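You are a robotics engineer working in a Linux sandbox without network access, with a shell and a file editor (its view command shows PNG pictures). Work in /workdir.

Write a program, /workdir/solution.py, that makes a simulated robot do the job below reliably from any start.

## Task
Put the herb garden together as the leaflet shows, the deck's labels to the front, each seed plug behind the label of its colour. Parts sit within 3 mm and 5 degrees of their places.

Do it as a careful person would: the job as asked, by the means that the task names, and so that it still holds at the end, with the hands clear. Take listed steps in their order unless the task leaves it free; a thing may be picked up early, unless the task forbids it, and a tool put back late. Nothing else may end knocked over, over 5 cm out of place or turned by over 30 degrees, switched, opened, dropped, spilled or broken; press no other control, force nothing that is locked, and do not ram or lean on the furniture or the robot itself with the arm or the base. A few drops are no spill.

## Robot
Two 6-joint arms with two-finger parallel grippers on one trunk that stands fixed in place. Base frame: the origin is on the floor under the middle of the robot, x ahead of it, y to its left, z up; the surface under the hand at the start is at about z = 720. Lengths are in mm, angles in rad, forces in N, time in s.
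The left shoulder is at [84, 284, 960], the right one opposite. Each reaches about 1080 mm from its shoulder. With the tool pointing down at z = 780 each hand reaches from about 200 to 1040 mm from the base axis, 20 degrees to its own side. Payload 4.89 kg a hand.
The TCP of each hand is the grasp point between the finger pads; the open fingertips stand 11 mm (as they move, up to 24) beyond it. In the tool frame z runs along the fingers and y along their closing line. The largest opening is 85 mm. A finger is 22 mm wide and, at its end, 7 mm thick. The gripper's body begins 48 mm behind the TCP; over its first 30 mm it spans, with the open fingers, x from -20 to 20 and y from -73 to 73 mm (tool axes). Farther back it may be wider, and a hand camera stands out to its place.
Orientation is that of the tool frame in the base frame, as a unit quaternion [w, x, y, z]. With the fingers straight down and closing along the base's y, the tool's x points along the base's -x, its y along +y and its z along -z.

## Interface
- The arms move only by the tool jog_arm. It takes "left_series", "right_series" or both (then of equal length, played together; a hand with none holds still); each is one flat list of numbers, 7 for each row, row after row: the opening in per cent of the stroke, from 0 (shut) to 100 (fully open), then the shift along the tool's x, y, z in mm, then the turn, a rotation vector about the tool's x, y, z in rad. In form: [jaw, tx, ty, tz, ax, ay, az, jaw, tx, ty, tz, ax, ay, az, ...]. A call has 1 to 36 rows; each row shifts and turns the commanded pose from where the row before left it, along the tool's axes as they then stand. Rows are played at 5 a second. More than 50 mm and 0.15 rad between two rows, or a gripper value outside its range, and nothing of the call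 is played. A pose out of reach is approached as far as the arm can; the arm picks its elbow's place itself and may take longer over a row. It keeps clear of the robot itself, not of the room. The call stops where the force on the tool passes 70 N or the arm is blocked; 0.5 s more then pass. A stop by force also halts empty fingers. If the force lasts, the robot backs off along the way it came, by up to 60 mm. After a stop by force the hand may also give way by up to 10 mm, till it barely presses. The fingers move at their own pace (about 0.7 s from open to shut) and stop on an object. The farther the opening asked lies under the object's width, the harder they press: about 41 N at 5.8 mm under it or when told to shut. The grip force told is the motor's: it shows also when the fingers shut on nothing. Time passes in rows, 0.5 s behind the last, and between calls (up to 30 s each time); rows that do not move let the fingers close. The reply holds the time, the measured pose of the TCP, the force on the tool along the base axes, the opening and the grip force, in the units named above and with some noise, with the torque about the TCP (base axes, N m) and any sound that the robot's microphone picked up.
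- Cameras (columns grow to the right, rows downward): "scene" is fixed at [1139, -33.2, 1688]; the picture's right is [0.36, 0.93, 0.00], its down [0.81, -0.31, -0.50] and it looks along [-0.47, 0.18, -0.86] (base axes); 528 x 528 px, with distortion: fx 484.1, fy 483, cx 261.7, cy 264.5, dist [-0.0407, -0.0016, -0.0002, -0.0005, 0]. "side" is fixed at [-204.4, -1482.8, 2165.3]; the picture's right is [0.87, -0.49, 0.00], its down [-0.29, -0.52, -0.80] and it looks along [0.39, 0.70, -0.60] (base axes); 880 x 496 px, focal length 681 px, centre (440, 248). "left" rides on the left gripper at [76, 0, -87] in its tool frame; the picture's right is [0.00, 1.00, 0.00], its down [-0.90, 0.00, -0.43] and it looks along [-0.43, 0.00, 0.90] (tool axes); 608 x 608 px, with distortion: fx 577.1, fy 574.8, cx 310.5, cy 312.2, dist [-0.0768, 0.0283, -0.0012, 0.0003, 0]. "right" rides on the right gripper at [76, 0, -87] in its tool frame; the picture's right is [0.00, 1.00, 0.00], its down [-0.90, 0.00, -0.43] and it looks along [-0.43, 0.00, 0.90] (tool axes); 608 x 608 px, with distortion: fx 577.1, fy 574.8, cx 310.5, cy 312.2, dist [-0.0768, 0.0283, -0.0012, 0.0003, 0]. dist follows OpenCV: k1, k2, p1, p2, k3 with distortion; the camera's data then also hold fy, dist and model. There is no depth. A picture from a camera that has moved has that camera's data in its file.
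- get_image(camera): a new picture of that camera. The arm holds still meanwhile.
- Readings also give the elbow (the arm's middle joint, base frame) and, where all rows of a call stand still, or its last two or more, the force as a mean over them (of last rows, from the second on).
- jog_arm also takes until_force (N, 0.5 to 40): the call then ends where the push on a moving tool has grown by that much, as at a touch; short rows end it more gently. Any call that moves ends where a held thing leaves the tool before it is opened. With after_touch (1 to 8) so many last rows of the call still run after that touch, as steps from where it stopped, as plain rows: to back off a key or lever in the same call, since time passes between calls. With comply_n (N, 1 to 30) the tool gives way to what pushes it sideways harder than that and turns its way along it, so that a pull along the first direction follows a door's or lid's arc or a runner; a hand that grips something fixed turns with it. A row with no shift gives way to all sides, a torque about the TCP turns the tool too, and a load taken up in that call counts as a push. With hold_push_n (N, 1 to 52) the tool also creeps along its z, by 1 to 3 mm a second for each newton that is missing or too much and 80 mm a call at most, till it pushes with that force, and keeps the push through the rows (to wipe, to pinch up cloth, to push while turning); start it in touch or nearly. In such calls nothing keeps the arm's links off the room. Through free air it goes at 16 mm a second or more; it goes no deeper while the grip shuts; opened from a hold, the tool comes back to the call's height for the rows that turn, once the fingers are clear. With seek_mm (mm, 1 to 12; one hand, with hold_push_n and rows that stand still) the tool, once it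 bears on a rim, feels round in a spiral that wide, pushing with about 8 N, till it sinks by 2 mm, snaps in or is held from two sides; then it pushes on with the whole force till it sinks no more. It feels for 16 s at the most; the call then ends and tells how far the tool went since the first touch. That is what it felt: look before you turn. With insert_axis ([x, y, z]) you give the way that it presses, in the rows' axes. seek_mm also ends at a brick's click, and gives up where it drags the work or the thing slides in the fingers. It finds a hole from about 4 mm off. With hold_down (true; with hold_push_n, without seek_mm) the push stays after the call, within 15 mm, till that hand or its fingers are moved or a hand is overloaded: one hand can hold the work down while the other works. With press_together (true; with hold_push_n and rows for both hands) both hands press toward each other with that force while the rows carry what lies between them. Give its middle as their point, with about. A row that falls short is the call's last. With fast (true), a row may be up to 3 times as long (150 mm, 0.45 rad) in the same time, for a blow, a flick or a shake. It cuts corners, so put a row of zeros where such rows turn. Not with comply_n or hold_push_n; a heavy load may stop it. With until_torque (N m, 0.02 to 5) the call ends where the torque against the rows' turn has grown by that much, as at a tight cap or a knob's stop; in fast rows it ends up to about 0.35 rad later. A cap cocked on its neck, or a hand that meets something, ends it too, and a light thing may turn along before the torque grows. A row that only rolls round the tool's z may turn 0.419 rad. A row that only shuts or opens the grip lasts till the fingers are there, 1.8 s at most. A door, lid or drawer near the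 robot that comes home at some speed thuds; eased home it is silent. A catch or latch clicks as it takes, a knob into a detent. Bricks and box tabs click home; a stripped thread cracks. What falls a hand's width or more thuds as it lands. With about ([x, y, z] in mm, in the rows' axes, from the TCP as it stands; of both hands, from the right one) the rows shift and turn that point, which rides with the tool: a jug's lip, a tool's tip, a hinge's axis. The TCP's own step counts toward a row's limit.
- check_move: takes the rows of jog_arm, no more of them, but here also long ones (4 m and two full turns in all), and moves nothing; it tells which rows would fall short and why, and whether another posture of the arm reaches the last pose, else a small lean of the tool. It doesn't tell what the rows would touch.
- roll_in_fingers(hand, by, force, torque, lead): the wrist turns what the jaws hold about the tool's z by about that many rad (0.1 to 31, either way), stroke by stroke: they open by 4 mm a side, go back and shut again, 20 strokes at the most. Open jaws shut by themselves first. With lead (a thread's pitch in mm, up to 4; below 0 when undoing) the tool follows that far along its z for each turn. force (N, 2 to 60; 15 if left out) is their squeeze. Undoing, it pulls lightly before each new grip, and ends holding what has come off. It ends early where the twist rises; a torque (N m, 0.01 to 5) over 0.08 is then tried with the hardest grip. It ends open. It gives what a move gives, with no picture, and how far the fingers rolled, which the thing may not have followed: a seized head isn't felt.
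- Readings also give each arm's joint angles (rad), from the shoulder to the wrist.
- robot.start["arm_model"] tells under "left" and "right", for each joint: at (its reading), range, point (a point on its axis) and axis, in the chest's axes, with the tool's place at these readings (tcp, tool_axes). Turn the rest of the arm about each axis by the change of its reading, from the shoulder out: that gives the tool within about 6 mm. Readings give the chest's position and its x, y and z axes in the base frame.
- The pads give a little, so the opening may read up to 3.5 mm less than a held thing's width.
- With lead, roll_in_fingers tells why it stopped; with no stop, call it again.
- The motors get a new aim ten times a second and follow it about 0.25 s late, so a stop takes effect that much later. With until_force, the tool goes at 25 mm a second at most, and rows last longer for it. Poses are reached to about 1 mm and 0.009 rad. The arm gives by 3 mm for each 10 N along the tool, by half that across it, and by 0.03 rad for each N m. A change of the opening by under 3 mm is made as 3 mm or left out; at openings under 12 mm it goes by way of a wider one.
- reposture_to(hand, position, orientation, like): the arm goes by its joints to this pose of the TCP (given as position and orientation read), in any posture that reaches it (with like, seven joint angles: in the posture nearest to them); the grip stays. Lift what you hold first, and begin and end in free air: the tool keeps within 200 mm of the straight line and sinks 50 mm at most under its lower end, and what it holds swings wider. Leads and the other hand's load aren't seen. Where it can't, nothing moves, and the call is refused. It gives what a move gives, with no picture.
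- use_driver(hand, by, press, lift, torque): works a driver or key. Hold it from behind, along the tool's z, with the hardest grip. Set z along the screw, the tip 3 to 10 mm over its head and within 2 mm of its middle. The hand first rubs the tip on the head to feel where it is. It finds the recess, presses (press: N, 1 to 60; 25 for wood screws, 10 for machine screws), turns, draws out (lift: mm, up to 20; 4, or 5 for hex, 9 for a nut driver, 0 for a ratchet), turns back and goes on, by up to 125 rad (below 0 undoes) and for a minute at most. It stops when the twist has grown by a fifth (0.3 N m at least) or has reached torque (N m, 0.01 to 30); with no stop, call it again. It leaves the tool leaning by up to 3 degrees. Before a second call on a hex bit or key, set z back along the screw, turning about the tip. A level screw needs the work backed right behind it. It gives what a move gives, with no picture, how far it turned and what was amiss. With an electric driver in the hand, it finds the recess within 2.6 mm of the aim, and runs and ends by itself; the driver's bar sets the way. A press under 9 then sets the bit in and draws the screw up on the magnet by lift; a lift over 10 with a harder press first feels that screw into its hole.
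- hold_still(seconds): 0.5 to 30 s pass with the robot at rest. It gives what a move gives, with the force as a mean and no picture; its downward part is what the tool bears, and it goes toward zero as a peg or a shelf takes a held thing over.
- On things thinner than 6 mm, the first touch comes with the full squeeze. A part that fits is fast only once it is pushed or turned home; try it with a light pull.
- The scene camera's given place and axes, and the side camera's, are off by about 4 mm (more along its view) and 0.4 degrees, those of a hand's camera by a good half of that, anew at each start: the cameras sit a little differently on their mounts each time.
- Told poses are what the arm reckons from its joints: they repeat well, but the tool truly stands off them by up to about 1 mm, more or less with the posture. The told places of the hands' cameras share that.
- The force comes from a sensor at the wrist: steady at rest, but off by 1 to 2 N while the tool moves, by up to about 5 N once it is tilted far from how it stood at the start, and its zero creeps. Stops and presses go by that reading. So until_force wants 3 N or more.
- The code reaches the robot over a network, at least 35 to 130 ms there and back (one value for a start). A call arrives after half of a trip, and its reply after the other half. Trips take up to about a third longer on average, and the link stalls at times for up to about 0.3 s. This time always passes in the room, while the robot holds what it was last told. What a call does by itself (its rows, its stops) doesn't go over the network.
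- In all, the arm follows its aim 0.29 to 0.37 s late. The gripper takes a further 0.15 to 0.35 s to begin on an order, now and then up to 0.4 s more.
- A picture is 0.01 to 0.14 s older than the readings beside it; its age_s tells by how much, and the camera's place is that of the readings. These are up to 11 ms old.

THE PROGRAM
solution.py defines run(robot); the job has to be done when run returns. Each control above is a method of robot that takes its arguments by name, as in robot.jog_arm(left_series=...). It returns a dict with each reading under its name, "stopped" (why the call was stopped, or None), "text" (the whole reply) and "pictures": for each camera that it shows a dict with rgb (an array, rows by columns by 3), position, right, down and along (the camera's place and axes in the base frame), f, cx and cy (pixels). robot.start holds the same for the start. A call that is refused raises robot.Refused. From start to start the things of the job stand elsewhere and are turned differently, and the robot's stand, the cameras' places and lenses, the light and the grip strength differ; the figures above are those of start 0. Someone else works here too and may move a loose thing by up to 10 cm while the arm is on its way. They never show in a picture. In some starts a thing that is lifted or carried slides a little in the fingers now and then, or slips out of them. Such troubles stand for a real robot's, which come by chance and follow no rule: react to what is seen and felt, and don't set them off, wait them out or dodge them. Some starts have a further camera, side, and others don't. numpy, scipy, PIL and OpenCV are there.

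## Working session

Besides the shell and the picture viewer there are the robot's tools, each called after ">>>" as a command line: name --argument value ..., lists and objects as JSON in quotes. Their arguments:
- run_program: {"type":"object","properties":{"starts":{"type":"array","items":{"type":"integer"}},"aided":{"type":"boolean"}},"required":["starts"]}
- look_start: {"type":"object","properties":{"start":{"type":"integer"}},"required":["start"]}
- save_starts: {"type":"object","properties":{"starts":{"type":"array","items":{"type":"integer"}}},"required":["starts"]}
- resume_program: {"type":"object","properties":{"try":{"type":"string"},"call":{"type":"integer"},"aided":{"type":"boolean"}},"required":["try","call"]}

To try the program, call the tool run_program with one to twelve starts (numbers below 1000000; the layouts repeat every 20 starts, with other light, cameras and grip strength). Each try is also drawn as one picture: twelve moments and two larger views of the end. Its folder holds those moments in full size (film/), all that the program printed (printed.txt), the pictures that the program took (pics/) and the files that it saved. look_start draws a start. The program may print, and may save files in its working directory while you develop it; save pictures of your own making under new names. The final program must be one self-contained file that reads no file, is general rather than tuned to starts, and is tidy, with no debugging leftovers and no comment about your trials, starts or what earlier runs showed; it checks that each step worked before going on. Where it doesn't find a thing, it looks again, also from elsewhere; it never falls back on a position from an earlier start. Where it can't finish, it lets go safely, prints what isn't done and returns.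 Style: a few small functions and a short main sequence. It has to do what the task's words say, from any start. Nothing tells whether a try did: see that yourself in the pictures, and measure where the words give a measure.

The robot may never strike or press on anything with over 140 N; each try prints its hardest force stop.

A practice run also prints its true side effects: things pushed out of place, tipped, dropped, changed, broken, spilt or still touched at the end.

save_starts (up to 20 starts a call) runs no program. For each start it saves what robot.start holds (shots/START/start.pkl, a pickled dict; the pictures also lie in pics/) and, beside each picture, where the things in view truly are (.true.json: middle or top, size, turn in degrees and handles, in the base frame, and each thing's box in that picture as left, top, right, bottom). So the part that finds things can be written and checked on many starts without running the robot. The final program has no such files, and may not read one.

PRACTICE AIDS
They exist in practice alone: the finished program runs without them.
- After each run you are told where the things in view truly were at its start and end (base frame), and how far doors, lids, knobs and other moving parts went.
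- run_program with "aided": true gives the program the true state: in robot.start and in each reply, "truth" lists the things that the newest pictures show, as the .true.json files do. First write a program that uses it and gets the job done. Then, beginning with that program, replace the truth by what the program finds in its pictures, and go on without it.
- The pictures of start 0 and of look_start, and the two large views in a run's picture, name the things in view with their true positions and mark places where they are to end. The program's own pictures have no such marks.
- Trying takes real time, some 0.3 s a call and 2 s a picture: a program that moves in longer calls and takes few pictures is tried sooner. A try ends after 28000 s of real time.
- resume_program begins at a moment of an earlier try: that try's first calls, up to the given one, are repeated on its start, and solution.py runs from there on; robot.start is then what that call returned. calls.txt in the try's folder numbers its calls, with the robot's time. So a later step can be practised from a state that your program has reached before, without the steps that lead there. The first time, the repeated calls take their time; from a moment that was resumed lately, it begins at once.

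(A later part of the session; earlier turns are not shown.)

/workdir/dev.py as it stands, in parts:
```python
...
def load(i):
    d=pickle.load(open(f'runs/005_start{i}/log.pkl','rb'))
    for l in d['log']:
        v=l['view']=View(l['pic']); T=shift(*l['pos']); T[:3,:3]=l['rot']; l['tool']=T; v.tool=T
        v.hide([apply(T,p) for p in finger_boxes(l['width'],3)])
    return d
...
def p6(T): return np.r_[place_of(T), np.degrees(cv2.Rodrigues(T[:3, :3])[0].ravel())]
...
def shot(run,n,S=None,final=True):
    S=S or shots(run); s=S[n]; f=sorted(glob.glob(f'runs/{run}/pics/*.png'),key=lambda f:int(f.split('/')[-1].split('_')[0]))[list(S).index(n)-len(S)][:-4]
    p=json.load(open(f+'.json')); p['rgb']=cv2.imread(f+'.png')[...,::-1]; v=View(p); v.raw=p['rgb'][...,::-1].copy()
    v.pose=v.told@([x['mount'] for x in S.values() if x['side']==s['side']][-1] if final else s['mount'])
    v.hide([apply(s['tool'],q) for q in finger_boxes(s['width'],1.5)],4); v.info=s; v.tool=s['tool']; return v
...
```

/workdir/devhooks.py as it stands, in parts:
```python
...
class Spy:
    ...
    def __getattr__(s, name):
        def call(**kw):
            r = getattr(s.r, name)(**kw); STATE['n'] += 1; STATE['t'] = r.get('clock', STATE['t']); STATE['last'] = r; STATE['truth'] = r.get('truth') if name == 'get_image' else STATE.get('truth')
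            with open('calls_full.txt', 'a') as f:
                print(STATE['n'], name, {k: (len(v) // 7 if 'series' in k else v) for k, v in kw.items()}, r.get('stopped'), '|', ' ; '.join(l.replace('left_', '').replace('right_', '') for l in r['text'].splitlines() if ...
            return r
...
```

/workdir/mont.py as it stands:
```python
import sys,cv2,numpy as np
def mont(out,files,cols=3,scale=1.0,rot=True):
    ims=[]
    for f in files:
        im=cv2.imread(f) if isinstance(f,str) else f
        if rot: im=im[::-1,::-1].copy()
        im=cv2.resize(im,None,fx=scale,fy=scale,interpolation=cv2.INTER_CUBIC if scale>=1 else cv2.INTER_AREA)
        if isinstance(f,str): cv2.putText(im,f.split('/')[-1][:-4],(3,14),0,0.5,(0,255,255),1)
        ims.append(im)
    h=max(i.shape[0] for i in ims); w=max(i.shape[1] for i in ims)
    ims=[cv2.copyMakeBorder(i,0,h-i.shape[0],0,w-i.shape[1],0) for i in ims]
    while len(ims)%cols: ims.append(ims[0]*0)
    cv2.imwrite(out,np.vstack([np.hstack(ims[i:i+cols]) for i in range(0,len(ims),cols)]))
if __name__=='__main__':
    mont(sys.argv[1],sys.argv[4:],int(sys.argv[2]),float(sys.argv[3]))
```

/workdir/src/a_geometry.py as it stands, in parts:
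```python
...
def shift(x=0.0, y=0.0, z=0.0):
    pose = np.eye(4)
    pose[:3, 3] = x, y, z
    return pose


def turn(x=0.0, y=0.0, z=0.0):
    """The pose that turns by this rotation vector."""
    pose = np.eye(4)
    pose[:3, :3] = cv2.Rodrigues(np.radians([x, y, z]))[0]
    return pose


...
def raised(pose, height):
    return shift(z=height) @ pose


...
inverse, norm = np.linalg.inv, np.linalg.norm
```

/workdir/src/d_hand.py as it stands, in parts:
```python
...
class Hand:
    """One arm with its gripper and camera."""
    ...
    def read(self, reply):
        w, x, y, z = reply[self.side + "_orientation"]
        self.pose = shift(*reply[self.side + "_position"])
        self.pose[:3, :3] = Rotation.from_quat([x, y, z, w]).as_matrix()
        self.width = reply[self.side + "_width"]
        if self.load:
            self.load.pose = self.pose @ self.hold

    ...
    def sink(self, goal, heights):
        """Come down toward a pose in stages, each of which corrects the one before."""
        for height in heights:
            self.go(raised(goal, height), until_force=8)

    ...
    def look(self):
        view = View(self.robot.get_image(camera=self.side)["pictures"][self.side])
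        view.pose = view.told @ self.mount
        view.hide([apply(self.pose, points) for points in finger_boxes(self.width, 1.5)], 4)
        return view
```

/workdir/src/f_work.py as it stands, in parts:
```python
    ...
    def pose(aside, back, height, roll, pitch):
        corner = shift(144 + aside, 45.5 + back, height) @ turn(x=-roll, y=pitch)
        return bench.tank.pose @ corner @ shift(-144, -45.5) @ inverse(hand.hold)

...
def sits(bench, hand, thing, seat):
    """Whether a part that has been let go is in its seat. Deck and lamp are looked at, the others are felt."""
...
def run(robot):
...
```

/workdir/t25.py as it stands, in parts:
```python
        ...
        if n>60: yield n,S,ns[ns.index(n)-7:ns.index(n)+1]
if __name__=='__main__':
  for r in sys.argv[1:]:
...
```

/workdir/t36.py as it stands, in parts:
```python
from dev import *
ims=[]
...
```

View /workdir/v/c.png

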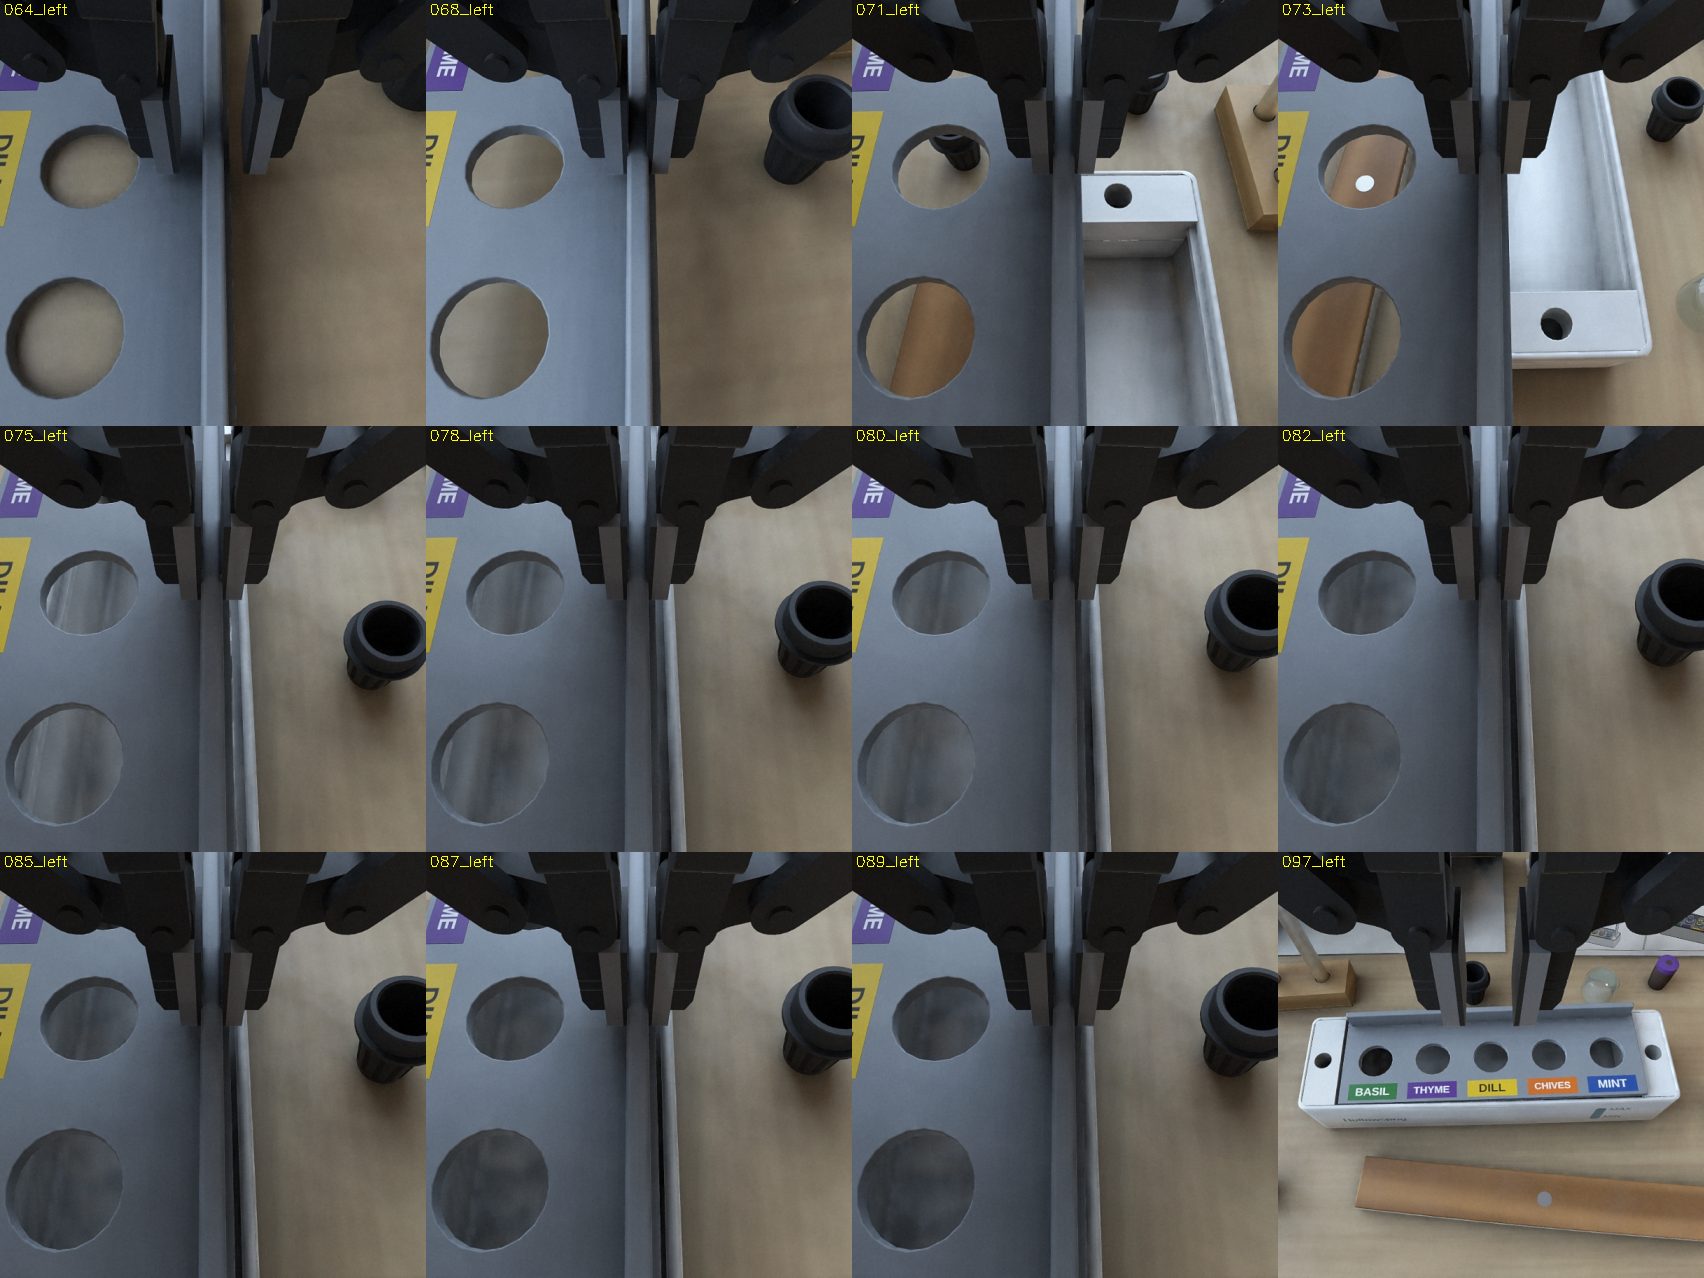

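```bash
cd /workdir
for d in runs/023_start* runs/026_start*; do echo == $d; awk '/PICK deck/{p=1} p{print} /SNAP deck/{exit}' $d/log.txt | grep -E "hold|after|insert" | awk 'NR==1||NR==3||NR==6||NR>=10' | cut -c1-150; done | head -150; cat x6.py
```

```text
== runs/023_start120
[53 101s] hold [ 0.09 -0. -0.86 0.01 -0.36 0.03] 1.0 5.9 truth-me [ 0.6 0.8 -0.2] tilt 0 yaw 0.0
[57 109s] hold [-0.11 0.3 0.26 -0.01 -0.11 -0.01] 0.96 5.9 truth-me [-0.1 0.5 -1.5] tilt 0 yaw 0.4
[63 117s] hold [-0.13 0.02 -0.04 -0. 0.02 0. ] 0.94 5.9 truth-me [ 0.4 -0.2 -1.7] tilt 7 yaw 0.4
[71 125s] hold [ 0.04 -0.22 0.17 0.02 -0.23 0.05] 0.96 5.9 truth-me [ 1. 0.3 -0.7] tilt 7 yaw 0.4
[73 128s] insert True [ 2.85 -2.73 0.6 ] 5.9
[77 136s] after [ 0.56 0.53 0.02 -0.36 -0.05 -0.03] 1.0 truth-me [ 2.5 -2.5 0. ] tilt 0 yaw 0.2
== runs/023_start121
[53 104s] hold [ 0.12 0.45 0.78 0. -0.23 -0.02] 1.0 6.0 truth-me [-0.4 -0.3 0.2] tilt 0 yaw -0.3
[57 113s] hold [ 0.1 0.21 0.1 -0.01 -0.19 0. ] 1.0 6.0 truth-me [0.7 0.2 0.4] tilt 1 yaw 0.4
[63 120s] hold [-0. -0.08 0.11 -0.01 0.16 0.01] 1.0 6.0 truth-me [ 0.9 -0.5 -0.7] tilt 7 yaw 0.2
[71 129s] hold [ 0.17 -0.3 0.59 -0. -0.38 0.07] 1.0 6.0 truth-me [ 1.2 -0.9 -0.2] tilt 7 yaw 0.2
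[73 132s] insert True [ 2.48 -2.52 0.71] 6.0
[77 139s] after [ 0.6 0.55 -0.58 -0.71 -0.11 -0.03] 1.0 truth-me [ 3. -3. 0.] tilt 0 yaw 0.2
== runs/023_start122
[83 166s] hold [-0.12 0.24 -0.33 -0.01 0.25 -0.11] 0.98 5.9 truth-me [ 0.3 -0.8 -0.5] tilt 0 yaw 0.3
[87 174s] hold [-0.11 0.05 0.96 0.04 -0.28 0.1 ] 1.0 5.9 truth-me [ 0.4 -0.9 1.1] tilt 1 yaw 0.8
[93 182s] hold [-0.02 0.13 0.43 0.03 -0.06 -0.01] 1.0 5.9 truth-me [ 0.1 -1.6 1.6] tilt 6 yaw -0.0
[101 190s] hold [-0.01 -0.24 -2.01 -0.01 0.16 0.04] 1.0 5.9 truth-me [-0.5 -1.2 0.3] tilt 7 yaw 0.2
[103 194s] insert True [ 2.17 -2.53 -0.19] 5.9
[107 202s] after [ 0.61 0.84 -0.95 -0.64 -0.14 -0.06] 1.0 truth-me [ 1.3 -4. 0. ] tilt 0 yaw 0.0
== runs/023_start123
[62 121s] hold [-0.01 0.29 -1.13 -0.03 -0.04 -0.11] 1.0 5.9 truth-me [ 0.5 0. -1.2] tilt 0 yaw -0.4
[66 129s] hold [ 0.09 -0.03 0.34 -0.03 -0.15 -0.03] 1.0 5.9 truth-me [ 1.2 -0.4 -0.6] tilt 0 yaw -0.1
[72 137s] hold [ 0.16 0.18 0.08 -0.03 -0.3 -0.06] 1.0 5.9 truth-me [ 0.8 -1.2 -0.6] tilt 7 yaw 0.1
[80 145s] hold [ 0.01 0.18 -0.76 -0.03 0.12 -0.06] 1.0 5.9 truth-me [ 0.7 -0.6 -0.6] tilt 7 yaw 0.1
[82 149s] insert True [ 2.83 -2.09 0.53] 5.9
[86 156s] after [ 0.89 0.04 0.43 -0.91 -0.09 -0.03] 0.99 truth-me [ 4.5 -3.1 0. ] tilt 0 yaw 0.1
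== runs/023_start124
[53 97s] hold [-0.04 -0.03 -0.35 0.04 0.27 0.08] 0.93 5.9 truth-me [-1.8 -1.2 0.1] tilt 0 yaw 0.1
[57 105s] hold [ 0.22 -0.06 -0.82 0.09 0.11 0.2 ] 1.0 5.9 truth-me [-0.4 0.3 0.3] tilt 0 yaw 0.5
[63 112s] hold [-0.01 0.33 -0.09 0.02 -0.04 -0.03] 0.99 5.9 truth-me [-1.8 0.3 -0.4] tilt 7 yaw 0.6
[71 120s] hold [ 0.02 -0.12 -0.28 0.02 -0. 0.02] 1.0 5.9 truth-me [-0.9 0.2 -0.1] tilt 7 yaw 0.2
[73 123s] insert True [ 2.87 -2.13 0.01] 5.9
[77 130s] after [ 0.48 0.63 -0.42 -0.3 -0.13 -0.04] 1.0 truth-me [-0. -1.4 0. ] tilt 0 yaw -0.1
== runs/023_start126
[53 104s] hold [ 0.15 0.31 -0.05 0. -0.4 -0.03] 1.0 6.1 truth-me [-1.4 -0.5 0.2] tilt 0 yaw -0.5
[57 111s] hold [ 0.06 0.14 -0.6 0.01 0.19 0.03] 1.0 6.1 truth-me [-0.1 0.1 -0. ] tilt 0 yaw -0.2
[63 119s] hold [ 0.09 -0.25 -0.04 0.01 0.08 0.05] 1.0 6.1 truth-me [-0.5 0.6 -0.5] tilt 7 yaw -0.1
[71 127s] hold [ 0.06 0.1 0.37 -0.01 -0.3 0. ] 1.0 6.1 truth-me [-0.7 0.4 -0. ] tilt 7 yaw -0.5
[73 131s] insert True [ 3.15 -1.95 0.34] 6.1
[77 139s] after [ 0.56 0.49 -0.4 -0.78 -0.17 -0.08] 1.0 truth-me [ 0.7 -2.4 0. ] tilt 0 yaw -0.5
== runs/023_start127
[53 107s] hold [-0.07 -0.8 -0.78 -0.02 -0.15 -0.01] 0.98 5.9 truth-me [ 0.1 -1.2 -0.5] tilt 0 yaw -0.4
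[57 117s] hold [-0.06 0.07 0.41 0.02 -0.14 -0.03] 1.0 5.9 truth-me [-0.9 -0.1 -2.4] tilt 0 yaw 0.5
[63 124s] hold [-0.06 0.01 0.15 0.01 -0.04 0. ] 1.0 5.9 truth-me [-0.5 0.1 -1.4] tilt 7 yaw -0.4
[71 133s] hold [-0.06 -0.01 0. 0.02 -0.02 0. ] 1.0 5.9 truth-me [-0.9 -0.8 -1.6] tilt 7 yaw -0.4
[73 135s] insert True [ 2.08 -2.17 1.54] 5.9
[77 144s] after [ 0.71 0.54 -0.5 -0.78 -0.1 -0.04] 1.0 truth-me [ 1.3 -2.8 0. ] tilt 0 yaw -0.4
== runs/023_start128
[53 96s] hold [ 0.11 1.2 -0.49 -0.03 -0.72 -0.15] 1.0 5.9 truth-me [-0.5 -0.6 -0.2] tilt 0 yaw 0.3
[57 104s] hold [ 0.03 -0.06 0.39 -0.03 -0.15 -0.01] 1.0 5.9 truth-me [ 0.8 0. -0. ] tilt 0 yaw -0.2
[63 111s] hold [-0.03 -0.06 0.28 -0.07 0.07 -0.08] 1.0 5.9 truth-me [1.2 0.8 0.2] tilt 7 yaw -0.6
[71 118s] hold [-0.04 -0.13 -0.65 -0.05 0.09 -0.06] 0.98 5.9 truth-me [ 1.1 0.8 -0. ] tilt 8 yaw -0.4
[73 121s] insert True [ 2.35 -2.21 -0.16] 5.9
[77 129s] after [ 0.52 0.67 -0.54 -0.52 -0.14 -0.07] 1.0 truth-me [ 3.7 -1.7 0. ] tilt 0 yaw -1.0
== runs/023_start131
[53 100s] hold [ 0.1 0.77 -0.12 -0.05 -0.42 -0.21] 1.0 6.1 truth-me [-1.4 0.4 0.5] tilt 0 yaw -0.3
[57 108s] hold [ 0.22 -0.06 -0.55 -0.05 -0.37 -0.08] 1.0 6.1 truth-me [0.9 1.1 0.7] tilt 0 yaw -0.6
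[63 116s] hold [ 0.15 0.12 0.37 -0.08 -0.21 -0.15] 0.98 6.1 truth-me [0.7 1.3 0.6] tilt 8 yaw -0.6
[71 124s] hold [ 0.01 0.2 -0.59 -0.07 -0.06 -0.19] 0.98 6.1 truth-me [1. 0.5 1.1] tilt 8 yaw -1.2
[73 127s] insert True [ 2.87 -1.98 -0.61] 6.1
[77 135s] after [ 0.45 0.71 -1.16 -0.93 -0.26 -0.12] 0.99 truth-me [ 2.7 -1.1 0. ] tilt 0 yaw -0.6
== runs/023_start133
[53 108s] hold [ 0.06 -0.52 5.29 -0.07 -0.58 0.09] 0.93 6.1 truth-me [-1. 0.3 -0.7] tilt 0 yaw 0.3
[57 116s] hold [-0.02 0.4 -0.14 -0.03 -0.12 -0.06] 0.99 6.1 truth-me [-0.4 1.5 -0.5] tilt 1 yaw -0.0
[63 124s] hold [-0. -0.09 0.14 -0.01 0.02 0.03] 1.0 6.1 truth-me [-0.8 0.8 -0.4] tilt 7 yaw 0.2
[71 132s] hold [-0.03 0.34 -0.33 -0.03 -0.14 -0.08] 0.99 6.1 truth-me [-0.2 1.3 -0.2] tilt 7 yaw -0.0
[73 135s] insert True [ 3.26 -1.86 -0.32] 6.1
[77 144s] after [ 0.52 0.48 -0.33 -0.57 -0.11 -0.09] 1.0 truth-me [ 1.3 -0.2 0. ] tilt 0 yaw -0.0
== runs/023_start137
[53 99s] hold [ 0.04 -0.43 -1.03 0.01 -0.29 0.06] 1.0 6.1 truth-me [ 1.1 -0.1 -0.2] tilt 0 yaw 0.3
[57 106s] hold [-0.07 0.06 0.37 0.02 0.2 -0.05] 1.0 6.1 truth-me [ 0. 0.2 -1.4] tilt 0 yaw 0.4
[63 114s] hold [-0.01 -0.06 -0.15 0.01 -0.02 -0.02] 1.0 6.1 truth-me [ 0.4 0. -0.9] tilt 7 yaw -0.2
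[71 122s] hold [-0.01 -0.01 0.1 0.01 -0.01 -0.02] 1.0 6.1 truth-me [ 0.4 -0.2 -0.8] tilt 7 yaw -0.3
[73 124s] insert True [ 2.28 -1.86 1.24] 6.1
[77 132s] after [ 0.56 0.88 -1.41 -0.95 -0.34 -0.15] 1.0 truth-me [ 2.7 -1.4 0. ] tilt 0 yaw -0.3
== runs/023_start138
[53 103s] hold [-0.03 -0.1 -0.75 0.01 -0.11 -0.12] 0.92 6.0 truth-me [ 0.4 0.8 -0.3] tilt 0 yaw 0.3
[57 112s] hold [-0.14 0.02 -0.15 -0.09 -0.3 -0.01] 0.91 6.0 truth-me [ 0.2 0.6 -0. ] tilt 1 yaw 0.0
[63 119s] hold [ 0. -0.07 -0.42 0. 0.04 0.03] 0.91 6.0 truth-me [ 0.7 0.8 -0.1] tilt 8 yaw -0.0
[71 128s] hold [-0. 0.28 -0.29 -0.03 0.11 0.17] 0.92 6.0 truth-me [ 0.4 0.8 -0.3] tilt 8 yaw 0.2
[73 131s] insert True [ 2.63 -2.37 0.61] 6.0
[77 138s] after [ 0.48 0.64 -0.68 -0.77 -0.19 -0.1 ] 1.0 truth-me [ 3.6 -2. 0. ] tilt 0 yaw -0.1
== runs/026_start120
[53 100s] hold [-0. -0.88 -0.78 0.03 0.26 0.14] 0.98 5.9 truth-me [ 0.7 0.5 -0.4] tilt 0 yaw 0.1
[57 107s] hold [-0.29 -0.26 0.37 -0.02 0.3 -0.01] 0.93 5.9 truth-me [ 0.5 -0.1 -0.7] tilt 1 yaw 0.5
[63 115s] hold [-0.09 -0.25 0.09 0.02 0.05 0.06] 1.0 5.9 truth-me [ 0.9 0.6 -0.1] tilt 7 yaw -0.2
[71 123s] hold [-0.09 -0.05 -0. 0.01 0.21 0.02] 1.0 5.9 truth-me [ 0.9 0.2 -1.1] tilt 7 yaw 0.6
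[73 126s] insert True [ 2.81 -2.54 0.28] 5.9
[77 133s] after [ 0.68 0.62 -0.27 -0.37 0.07 0.04] 1.0 truth-me [ 2.8 -1.4 0. ] tilt 0 yaw 0.3
== runs/026_start125
[53 103s] hold [-0.01 1.56 -0.09 -0.04 -0.56 -0.22] 1.0 6.0 truth-me [ 0.2 -0.7 -0.7] tilt 0 yaw 0.3
[57 111s] hold [ 0.08 -0.01 3.3 -0.02 0.02 0.05] 1.0 6.0 truth-me [-0. -0.5 -0.6] tilt 0 yaw -0.2
[63 118s] hold [ 0.04 0.21 -0.52 -0.02 -0.07 -0.05] 1.0 6.0 truth-me [-0.2 0.2 -0. ] tilt 7 yaw -0.4
[71 126s] hold [ 0.12 -0.13 0.24 -0.01 -0.27 0.03] 1.0 6.0 truth-me [-0.8 -0.1 -0.7] tilt 7 yaw -0.5
[73 129s] insert True [ 2.57 -2.23 0.45] 6.0
[77 137s] after [ 0.63 0.59 -0.61 -0.69 -0.19 -0.09] 1.0 truth-me [ 2.3 -2.5 0. ] tilt 0 yaw -0.4
== runs/026_start129
[53 98s] hold [-0.06 -1. 1.46 -0.05 0.14 -0.04] 0.92 5.9 truth-me [-1. -0.6 1.3] tilt 0 yaw 0.1
[57 105s] hold [-0.22 -0.51 -1.06 -0.04 0.55 0.02] 1.0 5.9 truth-me [-0.4 -0.4 0.6] tilt 0 yaw -0.7
[63 113s] hold [-0.04 -0.27 -0.56 -0.04 0.11 0. ] 1.0 5.9 truth-me [-0.7 -0.8 -0.2] tilt 7 yaw -0.5
[71 120s] hold [ 0.05 -0.03 0.1 -0.03 -0.19 -0.03] 1.0 5.9 truth-me [-1.1 -1.2 0.6] tilt 7 yaw -0.6
[73 123s] insert True [ 3.21 -2.3 1.18] 5.9
[77 130s] after [ 0.85 1.11 -1.73 -0.42 -0.01 -0. ] 1.0 truth-me [ 2.3 -2.7 0. ] tilt 0 yaw -0.5
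== runs/026_start130
[53 110s] hold [-0.13 -0.46 -0.89 -0. 0.29 0.05] 1.0 6.0 truth-me [-1.8 0.8 -1.1] tilt 0 yaw -0.4
[57 118s] hold [-0.06 -0.09 -0.16 -0. 0.12 0.03] 1.0 6.0 truth-me [-0.1 2.1 0.6] tilt 0 yaw -0.3
[63 125s] hold [-0.02 -0.21 -0.11 -0. 0.11 0.03] 1.0 6.0 truth-me [-0.6 1.7 0. ] tilt 7 yaw 0.3
[71 133s] hold [-0.05 0.07 -0.53 -0.01 0.04 -0.02] 1.0 6.0 truth-me [-0.6 2. -0.1] tilt 7 yaw 0.1
[73 136s] insert True [ 2.3 -1.87 0.19] 6.0
[77 144s] after [ 0.65 0.78 -1.06 -0.87 -0.27 -0.11] 1.0 truth-me [0.2 0.1 0. ] tilt 0 yaw 0.1
== runs/026_start132
[53 100s] hold [-0.02 0.01 -0.24 -0. 0.06 0. ] 1.0 6.0 truth-me [-0.5 -1. -0.3] tilt 0 yaw -0.3
[57 109s] hold [ 0.01 -0.02 0.31 0. -0.03 -0. ] 1.0 6.0 truth-me [-0.7 0.7 0.5] tilt 0 yaw -0.4
[63 117s] hold [ 0. 0.01 -0.17 -0. -0.02 -0. ] 1.0 6.0 truth-me [-0.6 1. -0.8] tilt 7 yaw -0.4
[71 125s] hold [-0.03 -0.01 0.14 0. 0.11 0. ] 1.0 6.0 truth-me [-1. 1.7 0.2] tilt 7 yaw 0.3
[73 128s] insert True [-2.67 1.51 -0.22] 6.0
[77 136s] after [-0.11 -0.53 -0.06 0.52 -0.2 0.1 ] 1.0 truth-me [-2.7 3.1 0. ] tilt 0 yaw 0.3
== runs/026_start134
[53 108s] hold [-0.12 0.18 3.35 -0.03 0.98 -0.15] 0.83 6.0 truth-me [-0.7 -1.5 0. ] tilt 1 yaw -0.3
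[57 114s] hold [-0.08 -0.69 0.06 -0.01 0.27 0.01] 1.0 6.0 truth-me [-1.4 -0.3 -0.8] tilt 1 yaw -0.1
[63 121s] hold [ 0.24 0.34 -0.1 0.2 -0.26 0.01] 0.97 6.0 truth-me [ 0.5 -1.2 3.1] tilt 3 yaw 0.8
[71 129s] hold [ 0.09 0.15 -0.46 0.15 0.15 -0.09] 0.96 6.0 truth-me [ 0.1 -1.4 2.9] tilt 3 yaw 0.9
[73 133s] insert True [ 2.84 -1.72 1.21] 6.0
[77 140s] after [ 1.7 3.04 5.57 -1.16 -0.1 0.24] 1.0 truth-me [ 2. -2.9 7. ] tilt 0 yaw -0.1
[83 152s] hold [ 0.05 -0.52 -0.91 0.01 -0.59 -0.04] 1.0 6.0 truth-me [-1.2 -0.7 -0.1] tilt 0 yaw -0.3
[85 155s] hold [-0.07 0.2 -0.15 -0.01 0.18 -0.14] 1.0 6.0 truth-me [-1. -0.6 0.6] tilt 1 yaw -0.2
[87 158s] hold [-0.13 -0.17 -0.66 0.01 0.17 -0.09] 1.0 6.0 truth-me [-1.4 -0.7 0.2] tilt 1 yaw -0.0
[89 160s] hold [-0.02 0.01 0.11 0. -0.01 -0.12] 1.0 6.0 truth-me [-0.4 -1. -0. ] tilt 6 yaw 0.1
[91 163s] hold [-0.11 -0.09 -0.01 0. 0.33 -0.09] 1.0 6.0 truth-me [-0.5 -0.8 0.2] tilt 6 yaw -0.1
[93 165s] hold [-0.15 -0.39 -0.38 0.02 0.23 -0.03] 1.0 6.0 truth-me [-1.5 0. -0.5] tilt 6 yaw -0.1
[95 168s] hold [-0.09 -0. -0.45 0.01 0.25 -0.08] 1.0 6.0 truth-me [-1. -0.1 -0.8] tilt 6 yaw -0.3
[97 170s] hold [ 0.01 -0.11 0.29 0.01 -0.1 -0.08] 1.0 6.0 truth-me [-1. -0.6 -1.1] tilt 6 yaw -0.8
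[99 171s] hold [-0.02 -0.24 -0.3 0.01 -0. -0.05] 1.0 6.0 truth-me [-1.2 -0. -1.1] tilt 6 yaw -0.9
[101 173s] hold [-0.07 -0.02 -0.49 0. 0.2 -0.06] 1.0 6.0 truth-me [-2. -0. -1.4] tilt 6 yaw -0.6
[103 176s] insert True [ 3.46 -1.91 0.73] 6.0
[107 184s] after [ 0.62 0.51 -0.24 -0.55 -0. -0.02] 1.0 truth-me [ 1.1 -2. 0. ] tilt 0 yaw -0.0
== runs/026_start135
[53 106s] hold [-0.04 -0.19 -0.66 0.01 -0.03 0.1 ] 0.97 6.0 truth-me [-0.2 -0.1 -0.5] tilt 0 yaw 0.4
[57 113s] hold [-0.13 0.26 0.01 -0.01 0.02 0.02] 0.97 6.0 truth-me [-0.4 0.5 -1.7] tilt 0 yaw -0.2
[63 121s] hold [-0.06 0.03 0.06 0. -0.02 0.03] 0.97 6.0 truth-me [ 0. 0.5 -1.1] tilt 7 yaw 0.3
[71 128s] hold [-0.08 -0.44 -0.07 0.02 0.15 0.1 ] 0.95 6.0 truth-me [ 0.1 0.1 -1.5] tilt 7 yaw 0.4
[73 131s] insert True [ 2.03 -2.62 1.06] 6.0
[77 140s] after [ 0.65 0.87 -0.89 -0.47 -0.17 -0.08] 1.0 truth-me [ 2.1 -1.7 0. ] tilt 0 yaw 0.0
== runs/026_start139
[53 100s] hold [ 0.09 -0.65 0.33 -0.01 -0.09 0.01] 1.0 6.0 truth-me [0.4 1.4 0.4] tilt 0 yaw 0.1
[57 107s] hold [-0.23 -0.02 0.01 -0.05 -0.13 -0.07] 0.99 6.0 truth-me [1.1 1. 0.3] tilt 0 yaw -0.2
[63 114s] hold [-0.01 -0.12 -0.28 -0.01 -0.1 -0.05] 1.0 6.0 truth-me [1.1 0.6 0.5] tilt 8 yaw -0.6
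[71 123s] hold [ 0. 0.05 -0.15 -0.01 0.11 -0.03] 0.99 6.0 truth-me [1.7 0.9 1.3] tilt 8 yaw 0.1
LEAFLET=LEAFLET[:1]+LEAFLET[-3:]
_ts=Bench.take_stock
ALL=[DECK]+[POT]*5+list(PLUGS.values())+[DOME]*5
Bench.take_stock=lambda s,v,k,slop: _ts(s,v,k if slop==8 else k+ALL[1:],slop)
```

```bash
cd /workdir; cat > replay.py <<'E'
"""offline replay of the pictures of a run (up to the first touch-dependent decision)"""
from dev import *
class Stop(Exception): pass
class Fake:
    Refused=type('Refused',(Exception,),{})
    def __init__(s,run,last):
        s.files=[f for f in sorted(glob.glob(f'runs/{run}/pics/*.png'),key=lambda f:int(f.split('/')[-1].split('_')[0])) if not f.split('/')[-1].startswith('000')]
        s.last=last; s.pose={}; s.width={'left':85,'right':85}
        for side in s.width: s.pose[side]=s.tool(json.load(open(f'runs/{run}/pics/000_{side}.json')))
        s.start=s.reply()
    def tool(s,p):
        T=shift(*p['position']); T[:3,:3]=Rotation.from_matrix(np.array([p[k] for k in('right','down','along')]).T).as_matrix()
        return T@inverse(MOUNT)
    def reply(s,stopped=None):
        r={'stopped':stopped}
        for side,T in s.pose.items():
            x,y,z,w=Rotation.from_matrix(T[:3,:3]).as_quat(); r[side+'_position']=T[:3,3]; r[side+'_orientation']=[w,x,y,z]; r[side+'_width']=s.width[side]
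        return r
    def jog_arm(s,**kw):
        side='left' if 'left_series' in kw else 'right'
        for row in np.reshape(kw[side+'_series'],(-1,7)): s.pose[side]=s.pose[side]@shift(*row[1:4])@turn(*np.degrees(row[4:]))
        s.width[side]=max(row[0]*.85,6)
        if kw.get('until_force')==5: s.pose[side]=raised(s.pose[side],7); return s.reply('touch')
        return s.reply()
    def get_image(s,camera):
        f=s.files.pop(0); s.n=int(f.split('/')[-1].split('_')[0]); assert camera in f,(camera,f)
        if s.n>s.last: raise Stop
        p=json.load(open(f[:-4]+'.json')); p['rgb']=cv2.imread(f)[...,::-1]; s.pose[camera]=s.tool(p); s.raw=cv2.imread(f)
        for h in B[0].hands:
            if h.side==camera: h.read(s.reply())
        return {'pictures':{camera:p}}
_p=json.load(open('start0/pics/000_left.json')); _T=shift(*_p['position']); _T[:3,:3]=Rotation.from_matrix(np.array([_p[k] for k in('right','down','along')]).T).as_matrix()
MOUNT=inverse(shift(690.4,396.8,1023.1)@turn(y=180))@_T
B=[]; V={}
def off_truth(*a): return ''
def snap(*a): return 'SNAP'
def resume(b,t): B[:]=[b]; return ''
def log(*a):
    if a and not QUIET: print(getattr(R[0],'n',0),*(' '.join(str(p6(x) if getattr(x,'shape',0)==(4,4) else round(float(x),2) if isinstance(x,(float,np.floating)) else x).split()) for x in a))
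_look=Hand.look
def look(self):
    v=_look(self); v.raw=R[0].raw; v.tool=self.pose; c=copy(v); c.hold=self.hold; c.tank=B[0].tank.pose; c.orig=v; V[R[0].n]=c; return v
Hand.look=look
R=[None]; QUIET=False
def replay(name,last):
    R[0]=Fake(name,last); V.clear()
    try: run(R[0])
    except Stop: pass
if __name__=='__main__': replay(sys.argv[1],int(sys.argv[2]))
E
python3 - <<'E'
s=open('replay.py').read().replace("from dev import *","exec(open('dev.py').read())")
open('replay.py','w').write(s)
E
python3 replay.py 027_start209 98; python3 replay.py 027_start206 97
```

```text
0 
23 detect tank [0.98] [1.]
23 detect deck [0.99] [1.]
23 detect lamp [1. 0.71 0.64] [1. 1. 1.]
23 borders 931.86 567.79 -750.0 200.0
23 detect stand [0.92] [1.]
23 posts [ 0.83 103. 0.93 145. ]
36 calibrate left [ 0.89 2.2 3.37 0.02 0.01 -0.02 1.59 0.3 0. 0. 0. -0.15] 1.0 9
50 calibrate right [-1.87 -0.11 2.42 0.01 -0.12 -0.13 -0. -1.58 0. 0. 0. 0.16] 1.0 9
55 front 0.97
55 detect tank [0.97] [1.]
55 detect deck [0.99] [1.]
55 detect lamp [0.95] [1.]
55 borders 931.94 567.79 -750.0 200.0
55 detect stand [0.92] [1.]
55 posts [ 0.82 103. 0.89 137. ]
55 detect pot [1. 0.99 0.97 0.95 0.91] [1. 1. 1. 1. 1.]
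55 detect green plug [1.] [1.]
55 detect purple plug [1.] [1.]
55 detect yellow plug [1.] [1.]
55 detect orange plug [1.] [1.]
55 detect blue plug [1.] [1.]
55 detect dome [1. 1. 1. 1. 0.95 0.68 0.59] [1. 1. 1. 1. 1. 1. 1.]
55 SNAP
59 see deck [ 0.58 -0.65 0. ] 1.0 
59 PICK deck left [750.65 432.1 720. ] [0. 0. 1.] 0.03 [-6.53 0. 0. ]
64 see deck [-0.45 -0.56 0. ] 1.0 
68 hold [-0.04 0.36 1. -0.01 0.32 -0.05] 0.94 6 
71 hold [ 0.04 -0.07 0.21 0. -0.11 -0. ] 1.0 6 
73 hold [ 0.06 0.09 0.19 -0. -0.14 0.01] 1.0 6 
73 aim [-0.13 0.5 0. 0. -0. 0.28] 1.0 84 
75 hold [ 0.03 0.03 0.15 -0. -0.07 0.03] 1.0 6 
75 lead (-3, -3, 84, 7, 2) [-0. 0. 0. -0. -0. 0.]
78 hold [ 0.03 0.03 0.09 -0. -0.07 0.03] 1.0 6 
78 lead (-3, -3, 75, 7, 2) [ 0. -0. -0. 0. 0. -0.]
80 hold [ 0.05 0.06 0.15 -0.01 -0.1 0.03] 0.97 6 
80 lead (-3, -3, 66, 7, 2) [ 0. -0. -0. 0. 0. 0.]
82 hold [0. 0.02 0.05 0. 0.01 0.02] 1.0 6 
82 lead (1.5, -3, 66, 7, 2) [ 0. 0. -0. 0. 0. 0.]
85 hold [ 0.03 0.05 0.13 -0.01 -0.09 0.02] 0.97 6 
85 lead (1.8, -3, 66.5, 7, 0) [0. 0. 0. 0. 0. 0.]
87 hold [ 0.02 0.04 0.08 -0. -0.05 0.02] 0.97 6 
87 lead (1.5, 2.3, 66.5, 7, 0) [ 0. -0. -0. 0. -0. 0.]
89 hold [ 0. 0.01 -0.04 0. 0.02 0.01] 0.94 6 
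89 lead (1.5, 2.8, 65, 0, 0) [-0. -0. 0. 0. 0. 0.]
89 insert True [ 2.84 -1.43 0. ] 6
97 aim [ 0.22 1.53 0. -0. 0. -0.14] 1.0 46 
97 after [ 2.49 1.22 1.07 -0.89 -1.23 0.05] 1.0 
97 SNAP
0 
22 detect tank [0.97] [1.]
22 detect deck [1.] [1.]
22 detect lamp [1. 0.68 0.68] [1. 1. 1.]
22 borders 817.17 613.09 -595.97 227.69
22 detect stand [0.91] [1.]
22 posts [ 0.96 137. 0.93 163. ]
35 calibrate left [ 0.32 3.52 1.2 0.13 -0.35 -0.08 -3.13 0.34 0. 0. 0. -0.17] 1.0 9
49 calibrate right [ 2.07 -0.7 -0.26 0.08 0.16 -0.2 0.3 -0.97 0. 0. 0. 0.01] 1.0 9
54 front 0.73
54 detect tank [1.] [1.]
54 detect deck [0.99] [1.]
54 detect lamp [1.] [1.]
54 borders 817.2 607.05 -592.95 230.77
54 detect stand [0.91] [1.]
54 posts [ 0.83 136. 0.85 180. ]
54 detect pot [1. 1. 0.99 0.97 0.95] [1. 1. 1. 1. 1.]
54 detect green plug [1.] [1.]
54 detect purple plug [0.99] [1.]
54 detect yellow plug [1.] [1.]
54 detect orange plug [1.] [1.]
54 detect blue plug [1.] [1.]
54 detect dome [1. 1. 0.99 0.99 0.98] [1. 1. 1. 1. 1.]
54 SNAP
58 see deck [-0.27 -0.45 0. ] 0.99 
58 PICK deck left [625.97 461.06 720. ] [0. 0. 1.] 0.09 [-10.49 0. 0. ]
63 see deck [ 0.46 -0.19 0. ] 1.0 
67 hold [-0.1 0.14 -1.16 -0.01 0.04 -0.06] 0.94 6 
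70 hold [-0.1 -0.05 0.28 -0.02 0.06 -0.03] 1.0 6 
72 hold [-0.08 0. 6.72 -0.03 -0.07 0.06] 1.0 6 
72 aim [-0.02 -0.02 0. -0. 0. 0.07] 1.0 77 
74 hold [-0.23 0.36 12.41 -0.31 -0.58 -0.38] 0.94 6 
74 lead (-3, -3, 84, 7, 2) [-0. 0. -0. 0. 0. 0.]
77 hold [ 0.17 -0.42 0.24 -0.21 -0.28 -0.11] 0.94 6 
77 lead (-3, -3, 75, 7, 2) [ 0. -0. 0. 0. 0. -0.]
79 hold [ 0.14 -0.22 -0.08 -0.19 -0.14 -0.06] 0.96 6 
79 lead (-3, -3, 66, 7, 2) [-0. 0. -0. -0. -0. -0.]
81 hold [ 0.11 -0.09 -0.3 -0.18 -0.05 -0.02] 0.96 6 
81 lead (1.5, -3, 66, 7, 2) [-0. -0. -0. 0. 0. 0.]
84 hold [ 0.08 -0.09 -0.3 -0.17 -0.02 -0.01] 0.96 6 
84 lead (1.8, -3, 66.5, 7, 0) [-0. -0. 0. 0. -0. 0.]
86 hold [ 0.06 -0.11 -0.24 -0.17 -0.03 -0.01] 0.96 6 
86 lead (1.5, 2.3, 66.5, 7, 0) [-0. 0. -0. 0. 0. 0.]
88 hold [ 0.05 -0.1 -0.23 -0.15 -0.02 -0.01] 0.96 6 
88 lead (1.5, 2.8, 65, 0, 0) [-0. 0. -0. -0. 0. -0.]
88 insert True [ 2.81 -1.48 -0. ] 6
96 aim [ 0.4 0.24 0. 0. -0. -0.01] 1.0 46 
96 after [0. 0. 0. 0. 0. 0.] 0.0 
96 AFTERBADTraceback (most recent call last):
  File "/workdir/replay.py", line 49, in <module>
    if __name__=='__main__': replay(sys.argv[1],int(sys.argv[2]))
                             ~~~~~~^^^^^^^^^^^^^^^^^^^^^^^^^^^^^^
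  File "/workdir/replay.py", line 47, in replay
    try: run(R[0])
         ~~~^^^^^^
  File "src/f_work.py", line 435, in run
    assemble(bench, *todo[0])
    ~~~~~~~~^^^^^^^^^^^^^^^^^
  File "src/f_work.py", line 405, in assemble
    return place(bench, hand, inverse(bench.tank.pose) @ tool @ hand.hold)
  File "src/f_work.py", line 395, in place
    take(hand, thing, grasp)
    ~~~~^^^^^^^^^^^^^^^^^^^^
  File "src/f_work.py", line 201, in take
    check_hold(hand)
    ~~~~~~~~~~^^^^^^
  File "src/f_work.py", line 173, in check_hold
    view = hand.look()
  File "/workdir/replay.py", line 42, in look
    v=_look(self); v.raw=R[0].raw; v.tool=self.pose; c=copy(v); c.hold=self.hold; c.tank=B[0].tank.pose; c.orig=v; V[R[0].n]=c; return v
  File "src/d_hand.py", line 131, in look
    view = View(self.robot.get_image(camera=self.side)["pictures"][self.side])
                ~~~~~~~~~~~~~~~~~~~~^^^^^^^^^^^^^^^^^^
  File "/workdir/replay.py", line 26, in get_image
    f=s.files.pop(0); s.n=int(f.split('/')[-1].split('_')[0]); assert camera in f,(camera,f)
                                                                      ^^^^^^^^^^^
AssertionError: ('left', 'runs/027_start206/pics/109_right.png')
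```

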